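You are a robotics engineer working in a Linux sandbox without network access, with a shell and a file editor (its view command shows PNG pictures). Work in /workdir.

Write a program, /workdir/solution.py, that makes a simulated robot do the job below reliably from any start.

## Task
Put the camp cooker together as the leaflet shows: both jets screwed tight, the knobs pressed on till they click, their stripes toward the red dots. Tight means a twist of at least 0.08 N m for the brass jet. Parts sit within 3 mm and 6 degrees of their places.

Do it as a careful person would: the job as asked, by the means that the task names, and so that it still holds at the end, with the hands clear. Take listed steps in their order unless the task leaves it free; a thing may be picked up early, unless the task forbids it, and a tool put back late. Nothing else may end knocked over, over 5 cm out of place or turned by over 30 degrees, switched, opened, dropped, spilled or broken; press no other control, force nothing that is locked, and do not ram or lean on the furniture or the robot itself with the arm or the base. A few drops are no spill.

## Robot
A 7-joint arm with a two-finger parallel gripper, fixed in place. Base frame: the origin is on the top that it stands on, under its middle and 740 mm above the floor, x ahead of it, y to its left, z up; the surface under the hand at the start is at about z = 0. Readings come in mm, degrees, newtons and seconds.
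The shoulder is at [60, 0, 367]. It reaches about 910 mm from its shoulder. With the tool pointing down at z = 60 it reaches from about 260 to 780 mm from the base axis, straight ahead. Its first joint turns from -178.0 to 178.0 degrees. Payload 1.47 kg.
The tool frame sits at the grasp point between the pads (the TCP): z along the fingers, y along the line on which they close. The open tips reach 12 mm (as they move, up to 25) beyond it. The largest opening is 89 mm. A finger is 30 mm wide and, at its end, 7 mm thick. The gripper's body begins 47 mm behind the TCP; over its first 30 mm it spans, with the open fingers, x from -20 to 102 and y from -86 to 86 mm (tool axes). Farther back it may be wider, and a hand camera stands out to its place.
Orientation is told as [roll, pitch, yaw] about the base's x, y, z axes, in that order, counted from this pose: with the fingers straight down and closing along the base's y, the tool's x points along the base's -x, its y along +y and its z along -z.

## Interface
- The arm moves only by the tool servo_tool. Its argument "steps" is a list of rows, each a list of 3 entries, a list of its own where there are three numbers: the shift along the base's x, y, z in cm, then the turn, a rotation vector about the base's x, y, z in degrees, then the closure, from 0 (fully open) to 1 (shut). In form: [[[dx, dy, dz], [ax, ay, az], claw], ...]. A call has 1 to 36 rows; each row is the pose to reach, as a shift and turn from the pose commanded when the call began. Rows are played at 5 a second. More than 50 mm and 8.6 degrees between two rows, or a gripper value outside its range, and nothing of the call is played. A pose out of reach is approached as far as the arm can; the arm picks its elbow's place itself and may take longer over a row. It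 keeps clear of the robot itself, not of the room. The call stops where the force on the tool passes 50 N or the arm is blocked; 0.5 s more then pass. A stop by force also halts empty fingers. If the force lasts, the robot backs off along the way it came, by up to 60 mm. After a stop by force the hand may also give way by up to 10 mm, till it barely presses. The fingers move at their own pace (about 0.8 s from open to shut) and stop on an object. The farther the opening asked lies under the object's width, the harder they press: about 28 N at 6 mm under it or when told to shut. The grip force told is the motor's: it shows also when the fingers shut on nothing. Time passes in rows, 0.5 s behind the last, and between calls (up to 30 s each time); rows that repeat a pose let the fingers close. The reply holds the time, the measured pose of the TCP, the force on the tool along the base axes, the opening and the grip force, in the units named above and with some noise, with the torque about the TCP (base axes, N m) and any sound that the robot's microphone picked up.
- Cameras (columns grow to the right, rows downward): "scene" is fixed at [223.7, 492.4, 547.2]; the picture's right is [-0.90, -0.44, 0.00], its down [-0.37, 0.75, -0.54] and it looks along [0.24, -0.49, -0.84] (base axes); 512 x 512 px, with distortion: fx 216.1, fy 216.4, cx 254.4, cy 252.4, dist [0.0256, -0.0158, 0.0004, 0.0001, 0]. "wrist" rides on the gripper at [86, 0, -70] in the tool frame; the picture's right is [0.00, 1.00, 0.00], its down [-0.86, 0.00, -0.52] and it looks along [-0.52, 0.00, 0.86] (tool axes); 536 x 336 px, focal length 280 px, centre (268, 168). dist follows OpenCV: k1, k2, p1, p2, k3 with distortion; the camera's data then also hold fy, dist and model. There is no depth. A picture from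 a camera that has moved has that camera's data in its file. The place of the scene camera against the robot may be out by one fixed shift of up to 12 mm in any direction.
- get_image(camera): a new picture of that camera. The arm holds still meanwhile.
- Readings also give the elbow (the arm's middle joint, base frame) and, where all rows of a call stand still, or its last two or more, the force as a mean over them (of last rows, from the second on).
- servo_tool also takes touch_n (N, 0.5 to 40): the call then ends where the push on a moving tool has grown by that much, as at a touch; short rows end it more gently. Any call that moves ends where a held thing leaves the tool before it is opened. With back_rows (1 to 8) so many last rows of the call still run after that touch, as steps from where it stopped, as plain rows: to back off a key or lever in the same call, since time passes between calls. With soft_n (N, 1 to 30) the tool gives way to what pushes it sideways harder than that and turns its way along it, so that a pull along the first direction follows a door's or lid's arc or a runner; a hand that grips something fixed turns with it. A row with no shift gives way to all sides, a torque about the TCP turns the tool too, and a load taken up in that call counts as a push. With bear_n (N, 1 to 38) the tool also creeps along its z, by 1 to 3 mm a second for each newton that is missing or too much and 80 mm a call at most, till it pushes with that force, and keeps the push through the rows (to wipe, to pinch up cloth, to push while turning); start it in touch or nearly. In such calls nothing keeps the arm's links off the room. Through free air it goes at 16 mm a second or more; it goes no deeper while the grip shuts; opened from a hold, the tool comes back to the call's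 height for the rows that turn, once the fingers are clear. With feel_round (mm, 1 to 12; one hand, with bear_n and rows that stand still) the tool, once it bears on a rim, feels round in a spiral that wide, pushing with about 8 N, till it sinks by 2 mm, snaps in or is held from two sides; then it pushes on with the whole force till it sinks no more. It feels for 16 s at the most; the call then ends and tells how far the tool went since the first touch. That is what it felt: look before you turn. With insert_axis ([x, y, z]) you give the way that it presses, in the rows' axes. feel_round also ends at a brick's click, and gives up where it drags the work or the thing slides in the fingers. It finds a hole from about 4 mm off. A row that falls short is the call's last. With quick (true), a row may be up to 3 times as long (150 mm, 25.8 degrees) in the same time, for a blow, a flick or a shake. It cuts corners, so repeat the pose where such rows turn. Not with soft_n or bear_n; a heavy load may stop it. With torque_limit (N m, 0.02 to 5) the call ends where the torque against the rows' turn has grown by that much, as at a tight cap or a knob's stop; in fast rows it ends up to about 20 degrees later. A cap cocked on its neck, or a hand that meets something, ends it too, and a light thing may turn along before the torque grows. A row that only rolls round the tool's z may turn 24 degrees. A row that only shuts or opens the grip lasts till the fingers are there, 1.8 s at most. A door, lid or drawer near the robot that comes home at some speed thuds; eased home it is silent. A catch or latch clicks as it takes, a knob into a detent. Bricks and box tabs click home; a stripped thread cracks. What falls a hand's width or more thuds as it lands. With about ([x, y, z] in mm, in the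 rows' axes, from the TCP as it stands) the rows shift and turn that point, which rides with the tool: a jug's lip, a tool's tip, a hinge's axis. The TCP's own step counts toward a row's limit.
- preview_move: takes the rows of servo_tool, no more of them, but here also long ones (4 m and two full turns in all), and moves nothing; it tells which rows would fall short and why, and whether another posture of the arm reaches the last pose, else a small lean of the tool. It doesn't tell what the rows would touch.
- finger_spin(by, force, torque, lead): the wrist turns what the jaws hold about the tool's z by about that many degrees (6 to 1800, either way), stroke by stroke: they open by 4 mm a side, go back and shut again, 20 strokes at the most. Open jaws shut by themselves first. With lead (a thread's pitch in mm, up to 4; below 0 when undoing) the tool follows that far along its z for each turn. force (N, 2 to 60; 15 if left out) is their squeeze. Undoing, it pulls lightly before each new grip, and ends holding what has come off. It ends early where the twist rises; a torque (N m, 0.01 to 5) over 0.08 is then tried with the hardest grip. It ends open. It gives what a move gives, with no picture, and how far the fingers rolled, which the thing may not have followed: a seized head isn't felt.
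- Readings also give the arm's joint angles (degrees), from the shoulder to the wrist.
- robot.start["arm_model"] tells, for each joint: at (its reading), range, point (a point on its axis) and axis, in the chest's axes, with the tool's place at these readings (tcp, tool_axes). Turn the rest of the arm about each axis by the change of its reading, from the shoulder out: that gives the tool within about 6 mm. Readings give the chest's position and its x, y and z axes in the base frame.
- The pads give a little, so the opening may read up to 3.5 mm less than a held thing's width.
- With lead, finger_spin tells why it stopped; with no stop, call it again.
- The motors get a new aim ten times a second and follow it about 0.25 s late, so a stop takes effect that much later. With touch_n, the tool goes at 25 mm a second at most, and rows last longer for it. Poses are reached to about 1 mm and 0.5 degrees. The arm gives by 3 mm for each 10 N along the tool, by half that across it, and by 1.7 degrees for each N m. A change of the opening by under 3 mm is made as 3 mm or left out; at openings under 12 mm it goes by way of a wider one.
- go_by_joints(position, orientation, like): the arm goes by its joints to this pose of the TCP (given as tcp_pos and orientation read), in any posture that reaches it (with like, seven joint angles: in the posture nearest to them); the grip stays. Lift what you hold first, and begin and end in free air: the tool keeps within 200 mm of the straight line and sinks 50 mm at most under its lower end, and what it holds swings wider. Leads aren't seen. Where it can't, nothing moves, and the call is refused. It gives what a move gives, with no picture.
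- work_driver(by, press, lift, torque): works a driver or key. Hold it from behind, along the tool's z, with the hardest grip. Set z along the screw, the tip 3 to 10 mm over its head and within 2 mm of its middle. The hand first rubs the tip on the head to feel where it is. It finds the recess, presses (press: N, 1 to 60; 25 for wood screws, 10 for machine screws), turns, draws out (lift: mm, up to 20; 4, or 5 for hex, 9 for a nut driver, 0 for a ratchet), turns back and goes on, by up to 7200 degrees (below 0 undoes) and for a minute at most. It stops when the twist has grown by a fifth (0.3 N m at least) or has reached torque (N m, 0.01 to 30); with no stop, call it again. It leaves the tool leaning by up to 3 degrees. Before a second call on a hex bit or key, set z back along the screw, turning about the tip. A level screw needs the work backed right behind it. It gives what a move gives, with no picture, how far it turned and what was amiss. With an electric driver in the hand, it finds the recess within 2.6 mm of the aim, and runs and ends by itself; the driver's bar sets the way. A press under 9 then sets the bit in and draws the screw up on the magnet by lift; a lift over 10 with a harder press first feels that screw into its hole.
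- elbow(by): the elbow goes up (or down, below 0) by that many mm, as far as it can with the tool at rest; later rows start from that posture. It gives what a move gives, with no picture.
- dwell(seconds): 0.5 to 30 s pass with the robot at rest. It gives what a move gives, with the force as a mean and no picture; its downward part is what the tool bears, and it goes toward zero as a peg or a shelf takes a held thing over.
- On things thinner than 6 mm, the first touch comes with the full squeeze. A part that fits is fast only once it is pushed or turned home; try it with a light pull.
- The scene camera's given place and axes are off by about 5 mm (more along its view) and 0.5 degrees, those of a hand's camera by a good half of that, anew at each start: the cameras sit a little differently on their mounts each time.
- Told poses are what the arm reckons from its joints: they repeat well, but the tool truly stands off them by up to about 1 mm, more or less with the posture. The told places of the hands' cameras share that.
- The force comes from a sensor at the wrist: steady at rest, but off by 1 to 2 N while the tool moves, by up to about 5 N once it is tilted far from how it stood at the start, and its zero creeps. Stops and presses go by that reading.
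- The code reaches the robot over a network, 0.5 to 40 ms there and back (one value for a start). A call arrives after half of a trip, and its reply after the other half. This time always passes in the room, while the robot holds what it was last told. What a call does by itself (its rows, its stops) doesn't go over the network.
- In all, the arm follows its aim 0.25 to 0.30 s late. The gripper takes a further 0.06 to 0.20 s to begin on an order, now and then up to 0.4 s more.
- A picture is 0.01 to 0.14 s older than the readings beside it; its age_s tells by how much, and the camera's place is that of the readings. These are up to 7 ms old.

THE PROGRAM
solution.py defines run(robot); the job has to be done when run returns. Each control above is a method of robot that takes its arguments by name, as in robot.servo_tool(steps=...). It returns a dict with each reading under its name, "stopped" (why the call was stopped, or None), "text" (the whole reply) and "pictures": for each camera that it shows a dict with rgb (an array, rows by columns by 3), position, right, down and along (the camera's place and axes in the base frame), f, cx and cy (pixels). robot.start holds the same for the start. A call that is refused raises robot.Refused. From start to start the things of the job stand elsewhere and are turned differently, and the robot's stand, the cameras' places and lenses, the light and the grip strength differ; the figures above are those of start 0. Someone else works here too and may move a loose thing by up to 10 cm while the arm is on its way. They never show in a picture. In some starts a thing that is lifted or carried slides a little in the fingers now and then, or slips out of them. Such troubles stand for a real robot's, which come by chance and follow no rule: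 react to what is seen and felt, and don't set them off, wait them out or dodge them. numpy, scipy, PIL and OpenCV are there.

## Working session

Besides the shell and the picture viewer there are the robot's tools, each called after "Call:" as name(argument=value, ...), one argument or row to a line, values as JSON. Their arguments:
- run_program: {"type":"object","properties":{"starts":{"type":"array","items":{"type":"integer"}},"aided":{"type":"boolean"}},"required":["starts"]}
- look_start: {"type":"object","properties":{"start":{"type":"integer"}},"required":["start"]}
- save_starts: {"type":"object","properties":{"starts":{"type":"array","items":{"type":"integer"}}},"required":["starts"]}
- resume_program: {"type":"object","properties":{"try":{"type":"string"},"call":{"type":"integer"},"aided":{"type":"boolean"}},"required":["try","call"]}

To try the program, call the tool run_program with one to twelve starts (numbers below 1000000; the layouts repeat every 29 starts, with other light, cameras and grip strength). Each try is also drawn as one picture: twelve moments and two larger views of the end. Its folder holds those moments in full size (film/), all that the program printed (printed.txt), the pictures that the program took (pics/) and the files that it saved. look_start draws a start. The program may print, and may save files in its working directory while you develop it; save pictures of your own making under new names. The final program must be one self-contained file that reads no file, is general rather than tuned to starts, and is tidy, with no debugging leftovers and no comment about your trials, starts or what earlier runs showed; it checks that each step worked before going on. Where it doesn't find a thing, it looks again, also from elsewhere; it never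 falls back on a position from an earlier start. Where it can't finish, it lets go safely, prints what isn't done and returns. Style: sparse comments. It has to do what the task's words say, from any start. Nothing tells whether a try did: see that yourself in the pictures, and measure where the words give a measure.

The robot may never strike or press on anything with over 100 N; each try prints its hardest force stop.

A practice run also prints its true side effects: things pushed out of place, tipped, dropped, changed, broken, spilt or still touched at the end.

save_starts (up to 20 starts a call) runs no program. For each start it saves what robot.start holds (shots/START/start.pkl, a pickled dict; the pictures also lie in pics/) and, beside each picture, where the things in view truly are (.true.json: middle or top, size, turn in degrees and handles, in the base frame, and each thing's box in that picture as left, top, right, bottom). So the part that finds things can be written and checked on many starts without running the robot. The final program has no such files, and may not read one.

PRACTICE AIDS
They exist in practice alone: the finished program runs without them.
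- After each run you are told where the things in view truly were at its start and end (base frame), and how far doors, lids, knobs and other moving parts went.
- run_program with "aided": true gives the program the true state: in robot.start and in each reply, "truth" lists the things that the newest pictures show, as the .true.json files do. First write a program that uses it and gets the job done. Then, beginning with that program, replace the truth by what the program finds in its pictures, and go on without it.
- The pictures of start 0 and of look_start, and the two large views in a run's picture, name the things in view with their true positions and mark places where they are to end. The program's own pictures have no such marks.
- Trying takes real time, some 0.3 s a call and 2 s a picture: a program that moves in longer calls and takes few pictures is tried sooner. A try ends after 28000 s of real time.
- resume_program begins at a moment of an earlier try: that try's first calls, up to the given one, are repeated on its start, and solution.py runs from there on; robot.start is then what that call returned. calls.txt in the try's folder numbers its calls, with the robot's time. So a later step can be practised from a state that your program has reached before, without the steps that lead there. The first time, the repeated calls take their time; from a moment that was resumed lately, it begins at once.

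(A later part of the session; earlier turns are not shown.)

View /workdir/v/a.png

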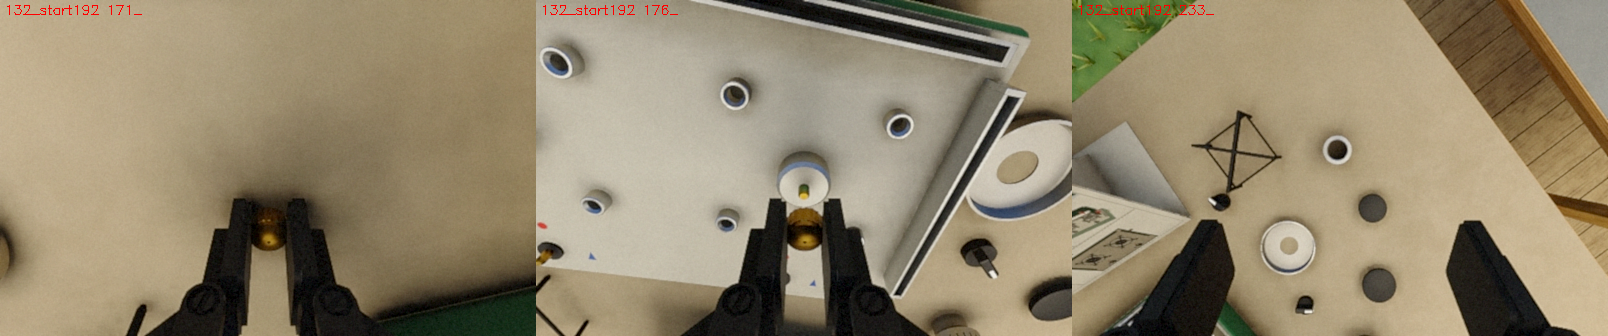

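Call:
run_program(
  starts=[201,202,203,204,205,206,207,208,209,211],
)

```text
start 201: the program ran to its end; ended at 1170 s after 590 calls; force stops 0; side effects: none; picture: runs/134_start201/film.png
truly, at the start (base frame, mm): cooker case middle [350.0, 156.0, 39.0], turned -97.0 degrees; drip dish middle [104.0, 613.0, 7.0], turned 5.0 degrees; large burner ring middle [376.0, -326.0, 17.0], turned -159.0 degrees; large burner cap middle [124.0, -206.0, 8.0], turned -99.0 degrees; pan support middle [143.0, 287.0, 31.0], turned 179.0 degrees; drip dish middle [433.0, -133.0, 7.0], turned -91.0 degrees; small burner ring middle [316.0, -205.0, 17.0], turned -87.0 degrees; small burner cap middle [195.0, -92.0, 8.0], turned -117.0 degrees; pan support middle [544.0, -278.0, 31.0], turned -28.0 degrees; wind shield middle [295.0, 467.0, 49.0], turned -101.0 degrees; wind shield middle [336.0, 459.0, 49.0], turned -101.0 degrees; wind shield middle [377.0, 451.0, 49.0], turned -101.0 degrees; wind shield middle [419.0, 444.0, 49.0], turned -101.0 degrees; gas knob middle [578.0, -131.0, 13.0], turned -40.0 degrees; gas knob middle [304.0, -97.0, 13.0], turned 80.0 degrees; cooker leaflet middle [645.0, 154.0, 133.0], turned -89.0 degrees
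truly, at the end (base frame, mm): cooker case middle [349.0, 156.0, 39.0], turned -97.0 degrees; drip dish middle [371.0, 241.0, 62.0], turned -71.0 degrees; large burner ring middle [372.0, 241.0, 74.0], turned -76.0 degrees; large burner cap middle [373.0, 241.0, 93.0], turned 4.0 degrees; pan support middle [352.0, 82.0, 86.0], turned 83.0 degrees; drip dish middle [352.0, 81.0, 62.0], turned -58.0 degrees; small burner ring middle [352.0, 82.0, 74.0], turned -34.0 degrees; small burner cap middle [352.0, 82.0, 93.0], turned -74.0 degrees; pan support middle [372.0, 241.0, 86.0], turned -7.0 degrees; wind shield middle [378.0, 322.0, 98.0], turned 173.0 degrees; wind shield middle [434.0, 75.0, 98.0], turned -97.0 degrees; wind shield middle [338.0, 3.0, 98.0], turned 173.0 degrees; wind shield middle [451.0, 227.0, 98.0], turned -97.0 degrees; gas knob middle [259.0, 93.0, 70.0], turned -97.0 degrees; gas knob middle [279.0, 252.0, 70.0], turned -96.0 degrees; cooker leaflet middle [645.0, 154.0, 133.0], turned -89.0 degrees

start 202: the program ran to its end; ended at 1138 s after 589 calls; force stops 0; side effects: none; picture: runs/134_start202/film.png
truly, at the start (base frame, mm): cooker case middle [291.0, 99.0, 39.0], turned -91.0 degrees; drip dish middle [133.0, 493.0, 7.0], turned 88.0 degrees; large burner ring middle [175.0, -157.0, 17.0], turned -145.0 degrees; large burner cap middle [248.0, -371.0, 8.0], turned 151.0 degrees; pan support middle [77.0, 326.0, 31.0], turned -112.0 degrees; drip dish middle [397.0, -178.0, 7.0], turned -158.0 degrees; small burner ring middle [356.0, -386.0, 17.0], turned -162.0 degrees; pan support middle [462.0, -316.0, 31.0], turned 27.0 degrees; wind shield middle [359.0, 472.0, 49.0], turned -128.0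 degrees; wind shield middle [392.0, 446.0, 49.0], turned -128.0 degrees; wind shield middle [425.0, 420.0, 49.0], turned -128.0 degrees; wind shield middle [458.0, 394.0, 49.0], turned -128.0 degrees; gas knob middle [146.0, -280.0, 13.0], turned 123.0 degrees; brass jet middle [374.0, -297.0, 7.0], turned 37.0 degrees; gas knob middle [85.0, -276.0, 13.0], turned 122.0 degrees; cooker leaflet middle [578.0, 106.0, 133.0], turned -92.0 degrees
truly, at the end (base frame, mm): cooker case middle [290.0, 99.0, 39.0], turned -91.0 degrees; drip dish middle [304.0, 185.0, 62.0], turned 17.0 degrees; large burner ring middle [304.0, 186.0, 74.0], turned -56.0 degrees; large burner cap middle [304.0, 186.0, 93.0], turned -110.0 degrees; pan support middle [304.0, 186.0, 86.0], turned 179.0 degrees; drip dish middle [302.0, 26.0, 62.0], turned -129.0 degrees; small burner ring middle [302.0, 26.0, 74.0], turned -103.0 degrees; small burner cap middle [302.0, 25.0, 93.0], turned -74.0 degrees; pan support middle [302.0, 25.0, 86.0], turned 90.0 degrees; wind shield middle [301.0, 267.0, 98.0], turned 179.0 degrees; wind shield middle [385.0, 181.0, 98.0], turned -91.0 degrees; wind shield middle [383.0, 29.0, 98.0], turned -91.0 degrees; wind shield middle [296.0, -54.0, 98.0], turned 179.0 degrees; gas knob middle [208.0, 26.0, 70.0], turned -91.0 degrees; gas knob middle [209.0, 186.0, 70.0], turned -90.0 degrees; cooker leaflet middle [578.0, 106.0, 133.0], turned -92.0 degrees
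Trying again: the brass jet was not gripped

start 203: the program ran to its end; ended at 1756 s after 841 calls; force stops 0; side effects: none; picture: runs/134_start203/film.png
truly, at the start (base frame, mm): cooker case middle [272.0, 111.0, 39.0], turned -98.0 degrees; drip dish middle [69.0, 416.0, 7.0], turned -103.0 degrees; large burner ring middle [509.0, -414.0, 17.0], turned 88.0 degrees; large burner cap middle [179.0, -181.0, 8.0], turned -58.0 degrees; pan support middle [220.0, 365.0, 31.0], turned -90.0 degrees; drip dish middle [446.0, -167.0, 7.0], turned -93.0 degrees; small burner ring middle [342.0, -170.0, 17.0], turned -148.0 degrees; small burner cap middle [138.0, -302.0, 8.0], turned -93.0 degrees; pan support middle [463.0, -285.0, 31.0], turned 87.0 degrees; wind shield middle [400.0, 400.0, 49.0], turned -80.0 degrees; wind shield middle [442.0, 407.0, 49.0], turned -80.0 degrees; wind shield middle [483.0, 414.0, 49.0], turned -80.0 degrees; wind shield middle [524.0, 421.0, 49.0], turned -80.0 degrees; gas knob middle [264.0, -158.0, 13.0], turned -134.0 degrees; brass jet middle [271.0, -424.0, 7.0], turned -59.0 degrees; gas knob middle [448.0, 61.0, 13.0], turned 176.0 degrees
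truly, at the end (base frame, mm): cooker case middle [271.0, 111.0, 39.0], turned -98.0 degrees; drip dish middle [273.0, 37.0, 62.0], turned 170.0 degrees; large burner ring middle [296.0, 195.0, 74.0], turned 170.0 degrees; large burner cap middle [296.0, 194.0, 93.0], turned 43.0 degrees; pan support middle [296.0, 195.0, 86.0], turned -99.0 degrees; drip dish middle [296.0, 195.0, 62.0], turned -2.0 degrees; small burner ring middle [272.0, 37.0, 74.0], turned -107.0 degrees; small burner cap middle [272.0, 37.0, 93.0], turned -2.0 degrees; pan support middle [273.0, 37.0, 86.0], turned 82.0 degrees; wind shield middle [378.0, 179.0, 98.0], turned -98.0 degrees; wind shield middle [354.0, 29.0, 98.0], turned -98.0 degrees; wind shield middle [256.0, -40.0, 98.0], turned 172.0 degrees; wind shield middle [304.0, 275.0, 98.0], turned 172.0 degrees; gas knob middle [203.0, 209.0, 70.0], turned -98.0 degrees; gas knob middle [179.0, 50.0, 70.0], turned -99.0 degrees; cooker leaflet middle [656.0, 72.0, 133.0], turned -85.0 degrees
Trying again: the large burner ring does not go into its seat
Trying again: stopped in row 6: the held thing left the tool; the commanded pose is now the measured one
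Trying again: stopped in row 19: the held thing left the tool; the commanded pose is now the measured one

start 204: the program ran to its end; ended at 1523 s after 768 calls; force stops 0; side effects: none; picture: runs/134_start204/film.png
truly, at the start (base frame, mm): cooker case middle [351.0, 59.0, 39.0], turned -107.0 degrees; drip dish middle [312.0, 543.0, 7.0], turned 102.0 degrees; large burner ring middle [315.0, -477.0, 17.0], turned -54.0 degrees; large burner cap middle [165.0, -400.0, 8.0], turned -10.0 degrees; pan support middle [62.0, 320.0, 31.0], turned -16.0 degrees; drip dish middle [435.0, -272.0, 7.0], turned -112.0 degrees; small burner ring middle [247.0, -222.0, 17.0], turned 168.0 degrees; small burner cap middle [254.0, -380.0, 8.0], turned 148.0 degrees; pan support middle [450.0, -444.0, 31.0], turned 154.0 degrees; wind shield middle [244.0, 368.0, 49.0], turned -94.0 degrees; wind shield middle [286.0, 365.0, 49.0], turned -94.0 degrees; wind shield middle [328.0, 362.0, 49.0], turned -94.0 degrees; wind shield middle [370.0, 359.0, 49.0], turned -94.0 degrees; brass jet middle [161.0, -166.0, 7.0], turned -71.0 degrees; gas knob middle [22.0, -282.0, 13.0], turned -66.0 degrees; brass jet middle [311.0, -296.0, 7.0], turned 131.0 degrees
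truly, at the end (base frame, mm): cooker case middle [350.0, 59.0, 39.0], turned -107.0 degrees; drip dish middle [386.0, 139.0, 62.0], turned 36.0 degrees; large burner ring middle [387.0, 139.0, 74.0], turned 27.0 degrees; large burner cap middle [387.0, 139.0, 93.0], turned 93.0 degrees; pan support middle [387.0, 139.0, 86.0], turned -107.0 degrees; drip dish middle [340.0, -14.0, 62.0], turned -86.0 degrees; small burner ring middle [340.0, -14.0, 74.0], turned 73.0 degrees; small burner cap middle [341.0, -14.0, 93.0], turned -159.0 degrees; pan support middle [340.0, -14.0, 86.0], turned 163.0 degrees; wind shield middle [420.0, -34.0, 98.0], turned -107.0 degrees; wind shield middle [313.0, -90.0, 98.0], turned 163.0 degrees; wind shield middle [407.0, 217.0, 98.0], turned 163.0 degrees; wind shield middle [463.0, 111.0, 98.0], turned -107.0 degrees; gas knob middle [250.0, 13.0, 70.0], turned -107.0 degrees; gas knob middle [297.0, 166.0, 70.0], turned -107.0 degrees; cooker leaflet middle [641.0, 10.0, 133.0], turned -89.0 degrees
Trying again: stopped in row 9: the held thing left the tool; the commanded pose is now the measured one
Trying again: stopped in row 9: the arm was blocked (arm near the robot's body); the commanded pose is now the measured one
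Trying again: stopped in row 9: the held thing left the tool; the commanded pose is now the measured one
Trying again: stopped in row 12: the held thing left the tool; the commanded pose is now the measured one

start 205: the program ran to its end; ended at 1188 s after 619 calls; force stops 0; side effects: none; picture: runs/134_start205/film.png
truly, at the start (base frame, mm): cooker case middle [282.0, 26.0, 39.0], turned -95.0 degrees; drip dish middle [253.0, 495.0, 7.0], turned -72.0 degrees; large burner cap middle [244.0, -416.0, 8.0], turned 52.0 degrees; pan support middle [156.0, 308.0, 31.0], turned 157.0 degrees; drip dish middle [428.0, -238.0, 7.0], turned -77.0 degrees; small burner ring middle [337.0, -281.0, 17.0], turned -89.0 degrees; small burner cap middle [170.0, -241.0, 8.0], turned 169.0 degrees; pan support middle [478.0, -408.0, 31.0], turned -92.0 degrees; wind shield middle [394.0, 342.0, 49.0], turned -87.0 degrees; wind shield middle [436.0, 344.0, 49.0], turned -87.0 degrees; wind shield middle [478.0, 346.0, 49.0], turned -87.0 degrees; wind shield middle [520.0, 348.0, 49.0], turned -87.0 degrees; brass jet middle [346.0, -191.0, 7.0], turned -21.0 degrees; gas knob middle [467.0, -121.0, 13.0], turned -47.0 degrees; brass jet middle [489.0, -326.0, 7.0], turned 168.0 degrees; gas knob middle [528.0, -255.0, 13.0], turned 125.0 degrees
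truly, at the end (base frame, mm): cooker case middle [282.0, 26.0, 39.0], turned -95.0 degrees; drip dish middle [287.0, -48.0, 62.0], turned -150.0 degrees; large burner ring middle [301.0, 112.0, 74.0], turned 84.0 degrees; large burner cap middle [301.0, 112.0, 93.0], turned 143.0 degrees; pan support middle [301.0, 112.0, 86.0], turned 85.0 degrees; drip dish middle [301.0, 112.0, 62.0], turned -32.0 degrees; small burner ring middle [288.0, -48.0, 74.0], turned -53.0 degrees; small burner cap middle [288.0, -48.0, 93.0], turned -135.0 degrees; pan support middle [288.0, -47.0, 86.0], turned -95.0 degrees; wind shield middle [302.0, 193.0, 98.0], turned 175.0 degrees; wind shield middle [370.0, -51.0, 98.0], turned 86.0 degrees; wind shield middle [278.0, -127.0, 98.0], turned 175.0 degrees; wind shield middle [384.0, 101.0, 98.0], turned -95.0 degrees; gas knob middle [207.0, 119.0, 70.0], turned -95.0 degrees; gas knob middle [194.0, -40.0, 70.0], turned -95.0 degrees; cooker leaflet middle [662.0, 14.0, 133.0], turned -96.0 degrees
Trying again: the large burner cap does not go into its seat

start 206: the program ran to its end; ended at 1193 s after 601 calls; force stops 0; side effects: none; picture: runs/134_start206/film.png
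truly, at the start (base frame, mm): cooker case middle [377.0, 146.0, 39.0], turned -97.0 degrees; drip dish middle [277.0, 563.0, 7.0], turned -166.0 degrees; large burner ring middle [397.0, -220.0, 17.0], turned -149.0 degrees; large burner cap middle [230.0, -324.0, 8.0], turned -14.0 degrees; pan support middle [70.0, 367.0, 31.0], turned 130.0 degrees; drip dish middle [593.0, -209.0, 7.0], turned 106.0 degrees; small burner ring middle [217.0, -209.0, 17.0], turned 101.0 degrees; small burner cap middle [278.0, -125.0, 8.0], turned -67.0 degrees; pan support middle [460.0, -361.0, 31.0], turned 35.0 degrees; wind shield middle [370.0, 492.0, 49.0], turned -88.0 degrees; wind shield middle [412.0, 493.0, 49.0], turned -88.0 degrees; wind shield middle [454.0, 495.0, 49.0], turned -88.0 degrees; wind shield middle [496.0, 496.0, 49.0], turned -88.0 degrees; gas knob middle [416.0, -83.0, 13.0], turned 5.0 degrees; gas knob middle [91.0, -189.0, 13.0], turned -70.0 degrees; shield rack middle [432.0, 494.0, 13.0], turned -88.0 degrees
truly, at the end (base frame, mm): cooker case middle [377.0, 145.0, 39.0], turned -97.0 degrees; drip dish middle [379.0, 71.0, 62.0], turned 128.0 degrees; large burner ring middle [399.0, 230.0, 74.0], turned -86.0 degrees; large burner cap middle [399.0, 231.0, 93.0], turned 79.0 degrees; pan support middle [380.0, 71.0, 86.0], turned -7.0 degrees; drip dish middle [399.0, 231.0, 62.0], turned 138.0 degrees; small burner ring middle [380.0, 71.0, 74.0], turned 164.0 degrees; small burner cap middle [380.0, 71.0, 93.0], turned -24.0 degrees; pan support middle [398.0, 231.0, 86.0], turned 83.0 degrees; wind shield middle [461.0, 67.0, 98.0], turned -97.0 degrees; wind shield middle [367.0, -6.0, 98.0], turned 173.0 degrees; wind shield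 middle [404.0, 311.0, 98.0], turned 173.0 degrees; wind shield middle [480.0, 217.0, 98.0], turned -97.0 degrees; gas knob middle [305.0, 241.0, 70.0], turned -97.0 degrees; gas knob middle [287.0, 83.0, 70.0], turned -97.0 degrees; cooker leaflet middle [650.0, 112.0, 133.0], turned -96.0 degrees

start 207: the program ran to its end; ended at 1235 s after 585 calls; force stops 0; side effects: none; picture: runs/134_start207/film.png
truly, at the start (base frame, mm): cooker case middle [282.0, 174.0, 39.0], turned -101.0 degrees; drip dish middle [77.0, 551.0, 7.0], turned -175.0 degrees; large burner ring middle [437.0, -289.0, 17.0], turned -109.0 degrees; large burner cap middle [324.0, -318.0, 8.0], turned -120.0 degrees; pan support middle [210.0, 455.0, 31.0], turned -58.0 degrees; drip dish middle [463.0, -97.0, 7.0], turned -82.0 degrees; small burner ring middle [308.0, -142.0, 17.0], turned -98.0 degrees; small burner cap middle [621.0, -93.0, 8.0], turned -82.0 degrees; pan support middle [581.0, -261.0, 31.0], turned -139.0 degrees; wind shield middle [364.0, 471.0, 49.0], turned -88.0 degrees; wind shield middle [406.0, 472.0, 49.0], turned -88.0 degrees; wind shield middle [448.0, 473.0, 49.0], turned -88.0 degrees; wind shield middle [490.0, 474.0, 49.0], turned -88.0 degrees; brass jet middle [467.0, 120.0, 7.0], turned -27.0 degrees; gas knob middle [221.0, -55.0, 13.0], turned 162.0 degrees; brass jet middle [479.0, 30.0, 7.0], turned -156.0 degrees
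truly, at the end (base frame, mm): cooker case middle [282.0, 174.0, 39.0], turned -101.0 degrees; drip dish middle [280.0, 100.0, 62.0], turned 104.0 degrees; large burner ring middle [311.0, 257.0, 74.0], turned -20.0 degrees; large burner cap middle [311.0, 258.0, 93.0], turned -20.0 degrees; pan support middle [279.0, 99.0, 86.0], turned -101.0 degrees; drip dish middle [310.0, 258.0, 62.0], turned -1.0 degrees; small burner ring middle [280.0, 100.0, 74.0], turned -39.0 degrees; small burner cap middle [280.0, 100.0, 93.0], turned 68.0 degrees; pan support middle [310.0, 257.0, 86.0], turned -11.0 degrees; wind shield middle [322.0, 335.0, 98.0], turned 169.0 degrees; wind shield middle [390.0, 237.0, 98.0], turned -101.0 degrees; wind shield middle [361.0, 89.0, 98.0], turned -101.0 degrees; wind shield middle [261.0, 24.0, 98.0], turned 169.0 degrees; gas knob middle [188.0, 118.0, 70.0], turned -101.0 degrees; gas knob middle [218.0, 275.0, 70.0], turned -101.0 degrees

start 208: the program ran to its end; ended at 1473 s after 706 calls; force stops 0; side effects: none; picture: runs/134_start208/film.png
truly, at the start (base frame, mm): cooker case middle [277.0, 30.0, 39.0], turned -86.0 degrees; drip dish middle [176.0, 494.0, 7.0], turned 35.0 degrees; large burner ring middle [176.0, -433.0, 17.0], turned 87.0 degrees; large burner cap middle [522.0, -309.0, 8.0], turned -93.0 degrees; pan support middle [94.0, 298.0, 31.0], turned 49.0 degrees; drip dish middle [473.0, -113.0, 7.0], turned -86.0 degrees; small burner ring middle [342.0, -461.0, 17.0], turned -40.0 degrees; small burner cap middle [236.0, -268.0, 8.0], turned 124.0 degrees; pan support middle [424.0, -335.0, 31.0], turned -80.0 degrees; wind shield middle [344.0, 358.0, 49.0], turned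 -107.0 degrees; wind shield middle [384.0, 346.0, 49.0], turned -107.0 degrees; wind shield middle [424.0, 333.0, 49.0], turned -107.0 degrees; wind shield middle [464.0, 321.0, 49.0], turned -107.0 degrees; brass jet middle [359.0, -185.0, 7.0], turned -76.0 degrees; gas knob middle [536.0, -386.0, 13.0], turned 122.0 degrees; gas knob middle [501.0, 75.0, 13.0], turned -74.0 degrees
truly, at the end (base frame, mm): cooker case middle [277.0, 30.0, 39.0], turned -86.0 degrees; drip dish middle [295.0, -42.0, 62.0], turned -41.0 degrees; large burner ring middle [282.0, 118.0, 74.0], turned 179.0 degrees; large burner cap middle [282.0, 118.0, 93.0], turned -48.0 degrees; pan support middle [281.0, 118.0, 86.0], turned 5.0 degrees; drip dish middle [283.0, 118.0, 62.0], turned -53.0 degrees; small burner ring middle [295.0, -42.0, 74.0], turned 15.0 degrees; small burner cap middle [294.0, -42.0, 93.0], turned 179.0 degrees; pan support middle [294.0, -42.0, 86.0], turned -86.0 degrees; wind shield middle [272.0, 196.0, 98.0], turned -176.0 degrees; wind shield middle [364.0, 119.0, 98.0], turned -86.0 degrees; wind shield middle [374.0, -31.0, 98.0], turned 94.0 degrees; wind shield middle [298.0, -122.0, 98.0], turned -176.0 degrees; gas knob middle [188.0, 110.0, 70.0], turned -86.0 degrees; gas knob middle [201.0, -49.0, 70.0], turned -85.0 degrees; cooker leaflet middle [661.0, 37.0, 133.0], turned -97.0 degrees
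Trying again: stopped in row 5: the held thing left the tool; the commanded pose is now the measured one
Trying again: stopped in row 5: the held thing left the tool; the commanded pose is now the measured one
Trying again: stopped in row 14: the held thing left the tool; the commanded pose is now the measured one

start 209: the program ran to its end; ended at 1535 s after 740 calls; force stops 0; side effects: none; picture: runs/134_start209/film.png
truly, at the start (base frame, mm): cooker case middle [273.0, 56.0, 39.0], turned -94.0 degrees; drip dish middle [93.0, 538.0, 7.0], turned -42.0 degrees; large burner ring middle [377.0, -439.0, 17.0], turned 21.0 degrees; large burner cap middle [313.0, -333.0, 8.0], turned -173.0 degrees; pan support middle [176.0, 374.0, 31.0], turned -38.0 degrees; drip dish middle [447.0, -288.0, 7.0], turned 63.0 degrees; small burner ring middle [352.0, -180.0, 17.0], turned -170.0 degrees; small burner cap middle [43.0, -309.0, 8.0], turned 74.0 degrees; pan support middle [607.0, -329.0, 31.0], turned -20.0 degrees; wind shield middle [327.0, 334.0, 49.0], turned -58.0 degrees; wind shield middle [363.0, 356.0, 49.0], turned -58.0 degrees; wind shield middle [398.0, 379.0, 49.0], turned -58.0 degrees; wind shield middle [434.0, 401.0, 49.0], turned -58.0 degrees; gas knob middle [273.0, -169.0, 13.0], turned -104.0 degrees; gas knob middle [286.0, -237.0, 13.0], turned 110.0 degrees; cooker leaflet middle [614.0, 109.0, 133.0], turned -85.0 degrees
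truly, at the end (base frame, mm): cooker case middle [272.0, 56.0, 39.0], turned -94.0 degrees; drip dish middle [279.0, -18.0, 62.0], turned -136.0 degrees; large burner ring middle [290.0, 141.0, 74.0], turned 108.0 degrees; large burner cap middle [291.0, 142.0, 93.0], turned -82.0 degrees; pan support middle [280.0, -18.0, 86.0], turned -94.0 degrees; drip dish middle [291.0, 142.0, 62.0], turned 108.0 degrees; small burner ring middle [279.0, -18.0, 74.0], turned -145.0 degrees; small burner cap middle [280.0, -18.0, 93.0], turned 160.0 degrees; pan support middle [290.0, 142.0, 86.0], turned -4.0 degrees; wind shield middle [293.0, 222.0, 98.0], turned 176.0 degrees; wind shield middle [372.0, 133.0, 98.0], turned -94.0 degrees; wind shield middle [364.0, -19.0, 98.0], turned 86.0 degrees; wind shield middle [270.0, -99.0, 98.0], turned 176.0 degrees; gas knob middle [197.0, 149.0, 70.0], turned -94.0 degrees; gas knob middle [185.0, -11.0, 70.0], turned -94.0 degrees; cooker leaflet middle [614.0, 109.0, 133.0], turned -85.0 degrees
Trying again: stopped in row 16: the held thing left the tool; the commanded pose is now the measured one
Trying again: the gas knob is not where it was
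Trying again: stopped in row 6: the held thing left the tool; the commanded pose is now the measured one

start 211: the program ran to its end; ended at 1163 s after 565 calls; force stops 0; side effects: none; picture: runs/134_start211/film.png
truly, at the start (base frame, mm): cooker case middle [299.0, 77.0, 39.0], turned -91.0 degrees; drip dish middle [252.0, 555.0, 7.0], turned 91.0 degrees; large burner ring middle [287.0, -283.0, 17.0], turned 55.0 degrees; large burner cap middle [194.0, -329.0, 8.0], turned -112.0 degrees; pan support middle [179.0, 431.0, 31.0], turned 127.0 degrees; drip dish middle [416.0, -208.0, 7.0], turned -102.0 degrees; small burner ring middle [559.0, -143.0, 17.0], turned -173.0 degrees; small burner cap middle [453.0, -56.0, 8.0], turned 101.0 degrees; pan support middle [469.0, -348.0, 31.0], turned 29.0 degrees; wind shield middle [329.0, 390.0, 49.0], turned -102.0 degrees; wind shield middle [370.0, 381.0, 49.0], turned -102.0 degrees; wind shield middle [411.0, 373.0, 49.0], turned -102.0 degrees; wind shield middle [452.0, 364.0, 49.0], turned -102.0 degrees; gas knob middle [268.0, -213.0, 13.0], turned 174.0 degrees; gas knob middle [444.0, 65.0, 13.0], turned 115.0 degrees; cooker leaflet middle [653.0, 117.0, 133.0], turned -94.0 degrees
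truly, at the end (base frame, mm): cooker case middle [298.0, 77.0, 39.0], turned -91.0 degrees; drip dish middle [310.0, 164.0, 62.0], turned 32.0 degrees; large burner ring middle [311.0, 163.0, 74.0], turned 133.0 degrees; large burner cap middle [311.0, 164.0, 93.0], turned -13.0 degrees; pan support middle [309.0, 3.0, 86.0], turned 90.0 degrees; drip dish middle [309.0, 3.0, 62.0], turned -73.0 degrees; small burner ring middle [309.0, 3.0, 74.0], turned -54.0 degrees; small burner cap middle [309.0, 3.0, 93.0], turned 111.0 degrees; pan support middle [311.0, 164.0, 86.0], turned 89.0 degrees; wind shield middle [307.0, 243.0, 98.0], turned 179.0 degrees; wind shield middle [391.0, 7.0, 98.0], turned -90.0 degrees; wind shield middle [305.0, -75.0, 98.0], turned 179.0 degrees; wind shield middle [393.0, 157.0, 98.0], turned -91.0 degrees; gas knob middle [217.0, 165.0, 70.0], turned -91.0 degrees; gas knob middle [215.0, 5.0, 70.0], turned -91.0 degrees; cooker leaflet middle [653.0, 117.0, 133.0], turned -94.0 degrees
```

```bash
cd /workdir && ls -la solution.py && wc -l solution.py && cat /tmp/chk.py; ls -d runs/134*; ls runs/134_start201
```

```text
-rw-r--r-- 1 agent agent 106890 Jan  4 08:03 solution.py
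2092 solution.py
import numpy as np
from scipy.optimize import least_squares
# order: left burner x4 (dish, ring, cap, support), right x4, knobs L,R, shields L,BL,BR,R
D={171:[(319,121)]*4+[(314,-39)]*3+[(314,-38),(225,124),(220,-36),(318,200),(399,115),(398,-37),(308,-118)],
172:[(373,241)]*4+[(352,82)]+[(353,82)]*3+[(280,253),(259,94),(379,320),(454,226),(434,76),(339,6)],
173:[(303,185)]*3+[(304,186),(301,25),(301,26),(302,26),(302,26),(209,186),(207,26),(301,266),(385,181),(383,28),(297,-55)],
174:[(281,200),(282,200),(282,200),(283,200),(266,40),(267,40),(267,40),(267,41),(189,209),(173,49),(286,279),(362,189),(349,37),(255,-39)],
175:[(387,138),(388,139),(388,140),(387,139)]+[(341,-14)]*4+[(297,166),(251,13),(407,217),(464,111),(422,-34),(315,-90)],
176:[(301,112),(300,113),(300,112),(301,112),(289,-47),(287,-47),(287,-48),(288,-48),(207,119),(194,-40),(302,192),(381,103),(370,-50),(277,-127)],
177:[(399,230),(399,231),(400,230),(399,231),(380,72),(380,72),(381,72),(379,71),(305,242),(286,83),(404,311),(479,217),(460,65),(366,-7)],
178:[(310,257),(310,257),(310,258),(310,257),(280,99),(280,100),(280,99),(279,100),(218,275),(187,118),(322,338),(390,238),(361,89),(260,22)],
179:[(283,118),(282,118),(282,118),(282,117)]+[(295,-42)]*4+[(188,111),(201,-49),(271,195),(364,119),(376,-31),(297,-120)],
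180:[(290,142),(290,143),(291,142),(290,143),(279,-17)]+[(280,-17)]*3+[(197,149),(186,-11),(292,222),(372,132),(360,-19),(271,-97)]}
N=np.array([(-80,9.1)]*4+[(80,9.1)]*4+[(-80,-85),(80,-85),(-159.9,5.1),(-75.9,91),(75.9,91),(159.9,5.1)])
for k,P in D.items():
    P=np.array(P,float)
    def res(x):
        c,s=np.cos(x[2]),np.sin(x[2]); return (P-x[:2])@np.array([[c,-s],[s,c]])-N
    x=least_squares(lambda x:res(x)[:10].ravel(),[*P[:8].mean(0),-1.6]).x; e=np.linalg.norm(res(x),axis=1)
    print(k,'yaw %.1f'%np.degrees(x[2]),'burner/knob max %.1f'%e[:10].max(),'shields',e[10:].round(1),res(x)[10+e[10:].argmax()].round(1))
runs/134_start201
runs/134_start202
runs/134_start203
runs/134_start204
runs/134_start205
runs/134_start206
runs/134_start207
runs/134_start208
runs/134_start209
runs/134_start211
calls.txt
film
film.png
pics
printed.txt
solution.py
```

```bash
cd /workdir && grep -nE "open\(|imwrite|\.save\(|pickle|truth|np\.load|import " solution.py; echo ---; grep -nE "#" solution.py | head -80; echo ---; grep -nE "print\(" solution.py | head -60
```

```text
7:from collections import namedtuple
8:from contextlib import suppress
10:import cv2
11:import numpy as np
12:from scipy.ndimage import gaussian_filter1d
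13:from scipy.optimize import least_squares
14:from scipy.sparse import diags
15:from scipy.sparse.csgraph import dijkstra
16:from scipy.spatial.transform import Rotation
---
274:# ---------------------------------------------------------------- pictures
431:# ---------------------------------------------------------------- shapes
432:# A shape maps the eye's place to rows of: point, outward, along, polarity (1: darker inside).
647:# A sketch finds a thing from above: at a height, a tint is stronger at the first point of each pair.
649:# A hold: the fingertips' place on the part (lowest corner's height), the tool's heading there, the part's
650:# width there, and how far the fingers shift along the part when the tool leans.
699:# The two dark drawings at the leaflet's foot: points in them, and the ways from there to bare paper.
707:# ---------------------------------------------------------------- finding things
832:# ---------------------------------------------------------------- finding a part that fell
985:# ---------------------------------------------------------------- keeping clear
986:# A block stands on the table and is a row of: x, y, yaw, half length, half width, corner radius, top.
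1127:# A gait: the length of a row, the clearance over things and over the table, and how widely and keenly things are avoided.
1183:# ---------------------------------------------------------------- setting a fallen part right
1185:# A regrip: the pose that takes a part, its width there, and the lean and twist at which to leave it.
1187:# Where a shield's foot goes for the shield to lean on a corner of the cooker, with half of its bead free.
1369:# ---------------------------------------------------------------- the job
1377:# A load: its kind, its frame in the tool's, its width, and the pose in which it was taken.
1426:    # ------------------------------------------------------------ looking round
1577:    # ------------------------------------------------------------ taking a part
1658:    # ------------------------------------------------------------ fitting a part
1865:    # ------------------------------------------------------------ setting a fallen part right
2024:    # ------------------------------------------------------------ the order of work
---
2075:                print('Trying again:', trouble)
2092:        print('Not done:', ', '.join(kind.name for kind, _ in job.todo), f'({trouble})' if trouble else '')
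```

```bash
cd /workdir && for d in runs/134_start*; do cmp solution.py $d/solution.py && echo "$d same; $(grep -c 'Not done' $d/printed.txt) not-done"; sed 's/^/    /' $d/printed.txt; done
cat > /tmp/chk2.py <<'E'
import numpy as np
from scipy.optimize import least_squares
D={201:[(371,241),(372,241),(373,241),(372,241),(352,81),(352,82),(352,82),(352,82),(279,252),(259,93),(378,322),(451,227),(434,75),(338,3)],
202:[(304,185),(304,186),(304,186),(304,186),(302,26),(302,26),(302,25),(302,25),(209,186),(208,26),(301,267),(385,181),(383,29),(296,-54)],
203:[(296,195),(296,195),(296,194),(296,195),(273,37),(272,37),(272,37),(273,37),(203,209),(179,50),(304,275),(378,179),(354,29),(256,-40)],
204:[(386,139),(387,139),(387,139),(387,139),(340,-14),(340,-14),(341,-14),(340,-14),(297,166),(250,13),(407,217),(463,111),(420,-34),(313,-90)],
205:[(301,112),(301,112),(301,112),(301,112),(287,-48),(288,-48),(288,-48),(288,-47),(207,119),(194,-40),(302,193),(384,101),(370,-51),(278,-127)],
206:[(399,231),(399,230),(399,231),(398,231),(379,71),(380,71),(380,71),(380,71),(305,241),(287,83),(404,311),(480,217),(461,67),(367,-6)],
207:[(310,258),(311,257),(311,258),(310,257),(280,100),(280,100),(280,100),(279,99),(218,275),(188,118),(322,335),(390,237),(361,89),(261,24)],
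208:[(283,118),(282,118),(282,118),(281,118),(295,-42),(295,-42),(294,-42),(294,-42),(188,110),(201,-49),(272,196),(364,119),(374,-31),(298,-122)],
209:[(291,142),(290,141),(291,142),(290,142),(279,-18),(279,-18),(280,-18),(280,-18),(197,149),(185,-11),(293,222),(372,133),(364,-19),(270,-99)],
211:[(310,164),(311,163),(311,164),(311,164),(309,3),(309,3),(309,3),(309,3),(217,165),(215,5),(307,243),(393,157),(391,7),(305,-75)]}
N=np.array([(-80,9.1)]*4+[(80,9.1)]*4+[(-80,-85),(80,-85),(-159.9,5.1),(-75.9,91),(75.9,91),(159.9,5.1)])
for k,P in D.items():
    P=np.array(P,float)
    def res(x):
        c,s=np.cos(x[2]),np.sin(x[2]); return (P-x[:2])@np.array([[c,-s],[s,c]])-N
    x=least_squares(lambda x:res(x)[:10].ravel(),[*P[:8].mean(0),-1.6]).x; e=np.linalg.norm(res(x),axis=1)
    print(k,'yaw %.1f'%np.degrees(x[2]),'burner/knob max %.1f'%e[:10].max(),'shields',e[10:].round(1),res(x)[10+e[10:].argmax()].round(1))
E
python3 /tmp/chk2.py
```

```text
runs/134_start201 same; 0 not-done
runs/134_start202 same; 0 not-done
    Trying again: the brass jet was not gripped
runs/134_start203 same; 0 not-done
    Trying again: the large burner ring does not go into its seat
    Trying again: stopped in row 6: the held thing left the tool; the commanded pose is now the measured one
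    Trying again: stopped in row 19: the held thing left the tool; the commanded pose is now the measured one
runs/134_start204 same; 0 not-done
    Trying again: stopped in row 9: the held thing left the tool; the commanded pose is now the measured one
    Trying again: stopped in row 9: the arm was blocked (arm near the robot's body); the commanded pose is now the measured one
    Trying again: stopped in row 9: the held thing left the tool; the commanded pose is now the measured one
    Trying again: stopped in row 12: the held thing left the tool; the commanded pose is now the measured one
runs/134_start205 same; 0 not-done
    Trying again: the large burner cap does not go into its seat
runs/134_start206 same; 0 not-done
runs/134_start207 same; 0 not-done
runs/134_start208 same; 0 not-done
    Trying again: stopped in row 5: the held thing left the tool; the commanded pose is now the measured one
    Trying again: stopped in row 5: the held thing left the tool; the commanded pose is now the measured one
    Trying again: stopped in row 14: the held thing left the tool; the commanded pose is now the measured one
runs/134_start209 same; 0 not-done
    Trying again: stopped in row 16: the held thing left the tool; the commanded pose is now the measured one
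    Trying again: the gas knob is not where it was
    Trying again: stopped in row 6: the held thing left the tool; the commanded pose is now the measured one
runs/134_start211 same; 0 not-done
201 yaw -97.1 burner/knob max 1.1 shields [1.6 1.8 0.8 0.4] [-0.3 -1.8]
202 yaw -90.6 burner/knob max 0.8 shields [1.6 0.7 1.1 1.4] [-1.6  0.5]
203 yaw -98.5 burner/knob max 1.0 shields [0.5 1.6 0.3 1.9] [-1.6 -1. ]
204 yaw -106.9 burner/knob max 0.8 shields [0.9 1.  0.2 0.6] [ 0.5 -0.8]
205 yaw -94.7 burner/knob max 0.9 shields [1.9 1.8 0.8 0.7] [-1.1 -1.5]
206 yaw -96.7 burner/knob max 1.0 shields [0.8 0.6 1.3 1.5] [-1.5  0.3]
207 yaw -101.0 burner/knob max 1.4 shields [1.4 0.5 0.5 1.6] [-1.6 -0.1]
208 yaw -85.5 burner/knob max 1.1 shields [1.1 1.1 1.9 1.2] [-0.4 -1.9]
209 yaw -94.1 burner/knob max 1.0 shields [0.7 1.1 2.8 1.8] [-0.7  2.7]
211 yaw -90.7 burner/knob max 1.1 shields [1.  1.4 0.5 1.7] [-1.4  1. ]
```

View /workdir/runs/134_start208/film.png

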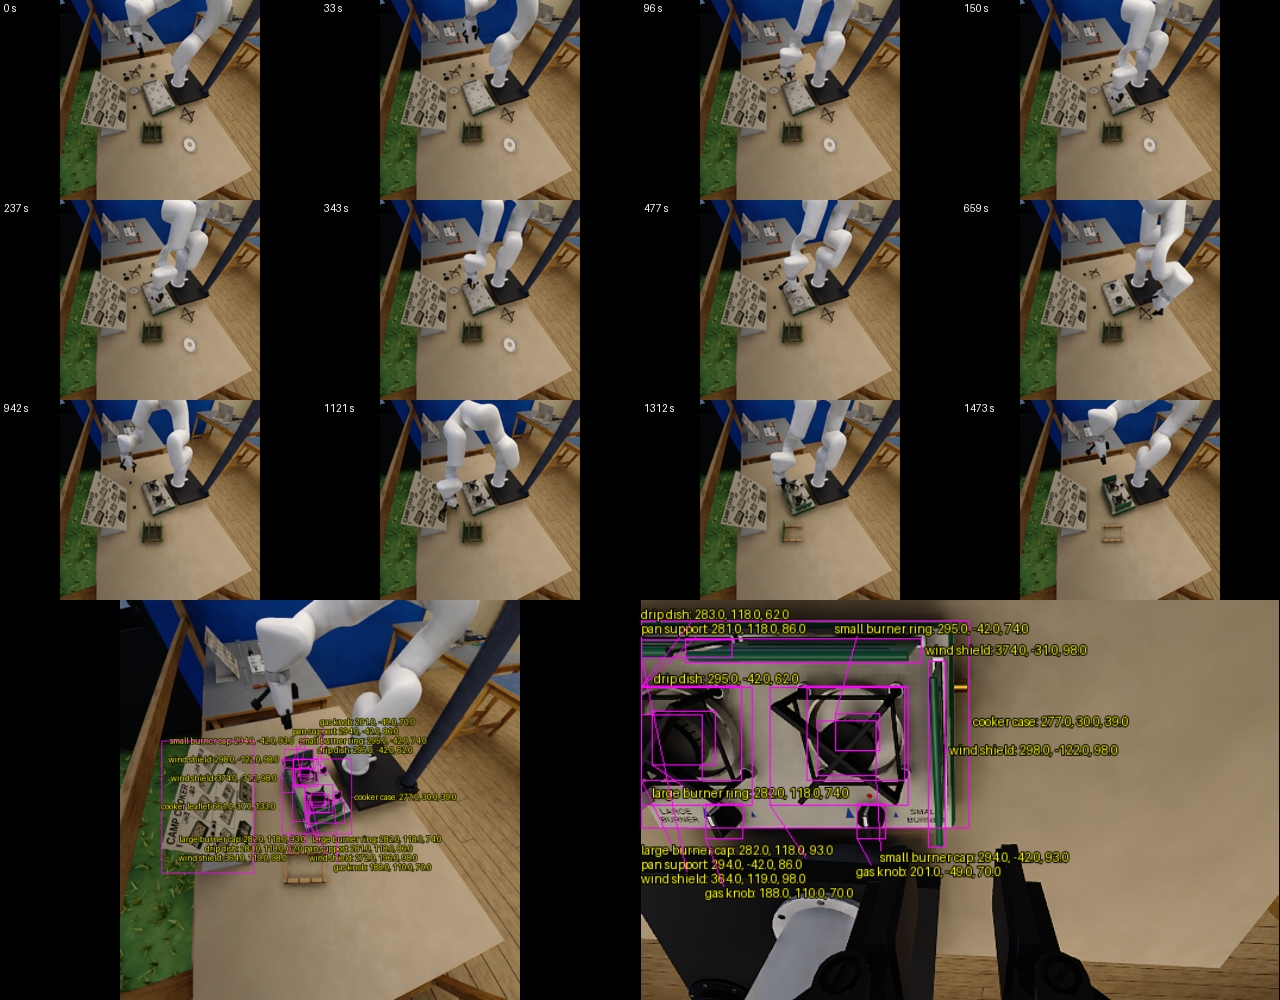

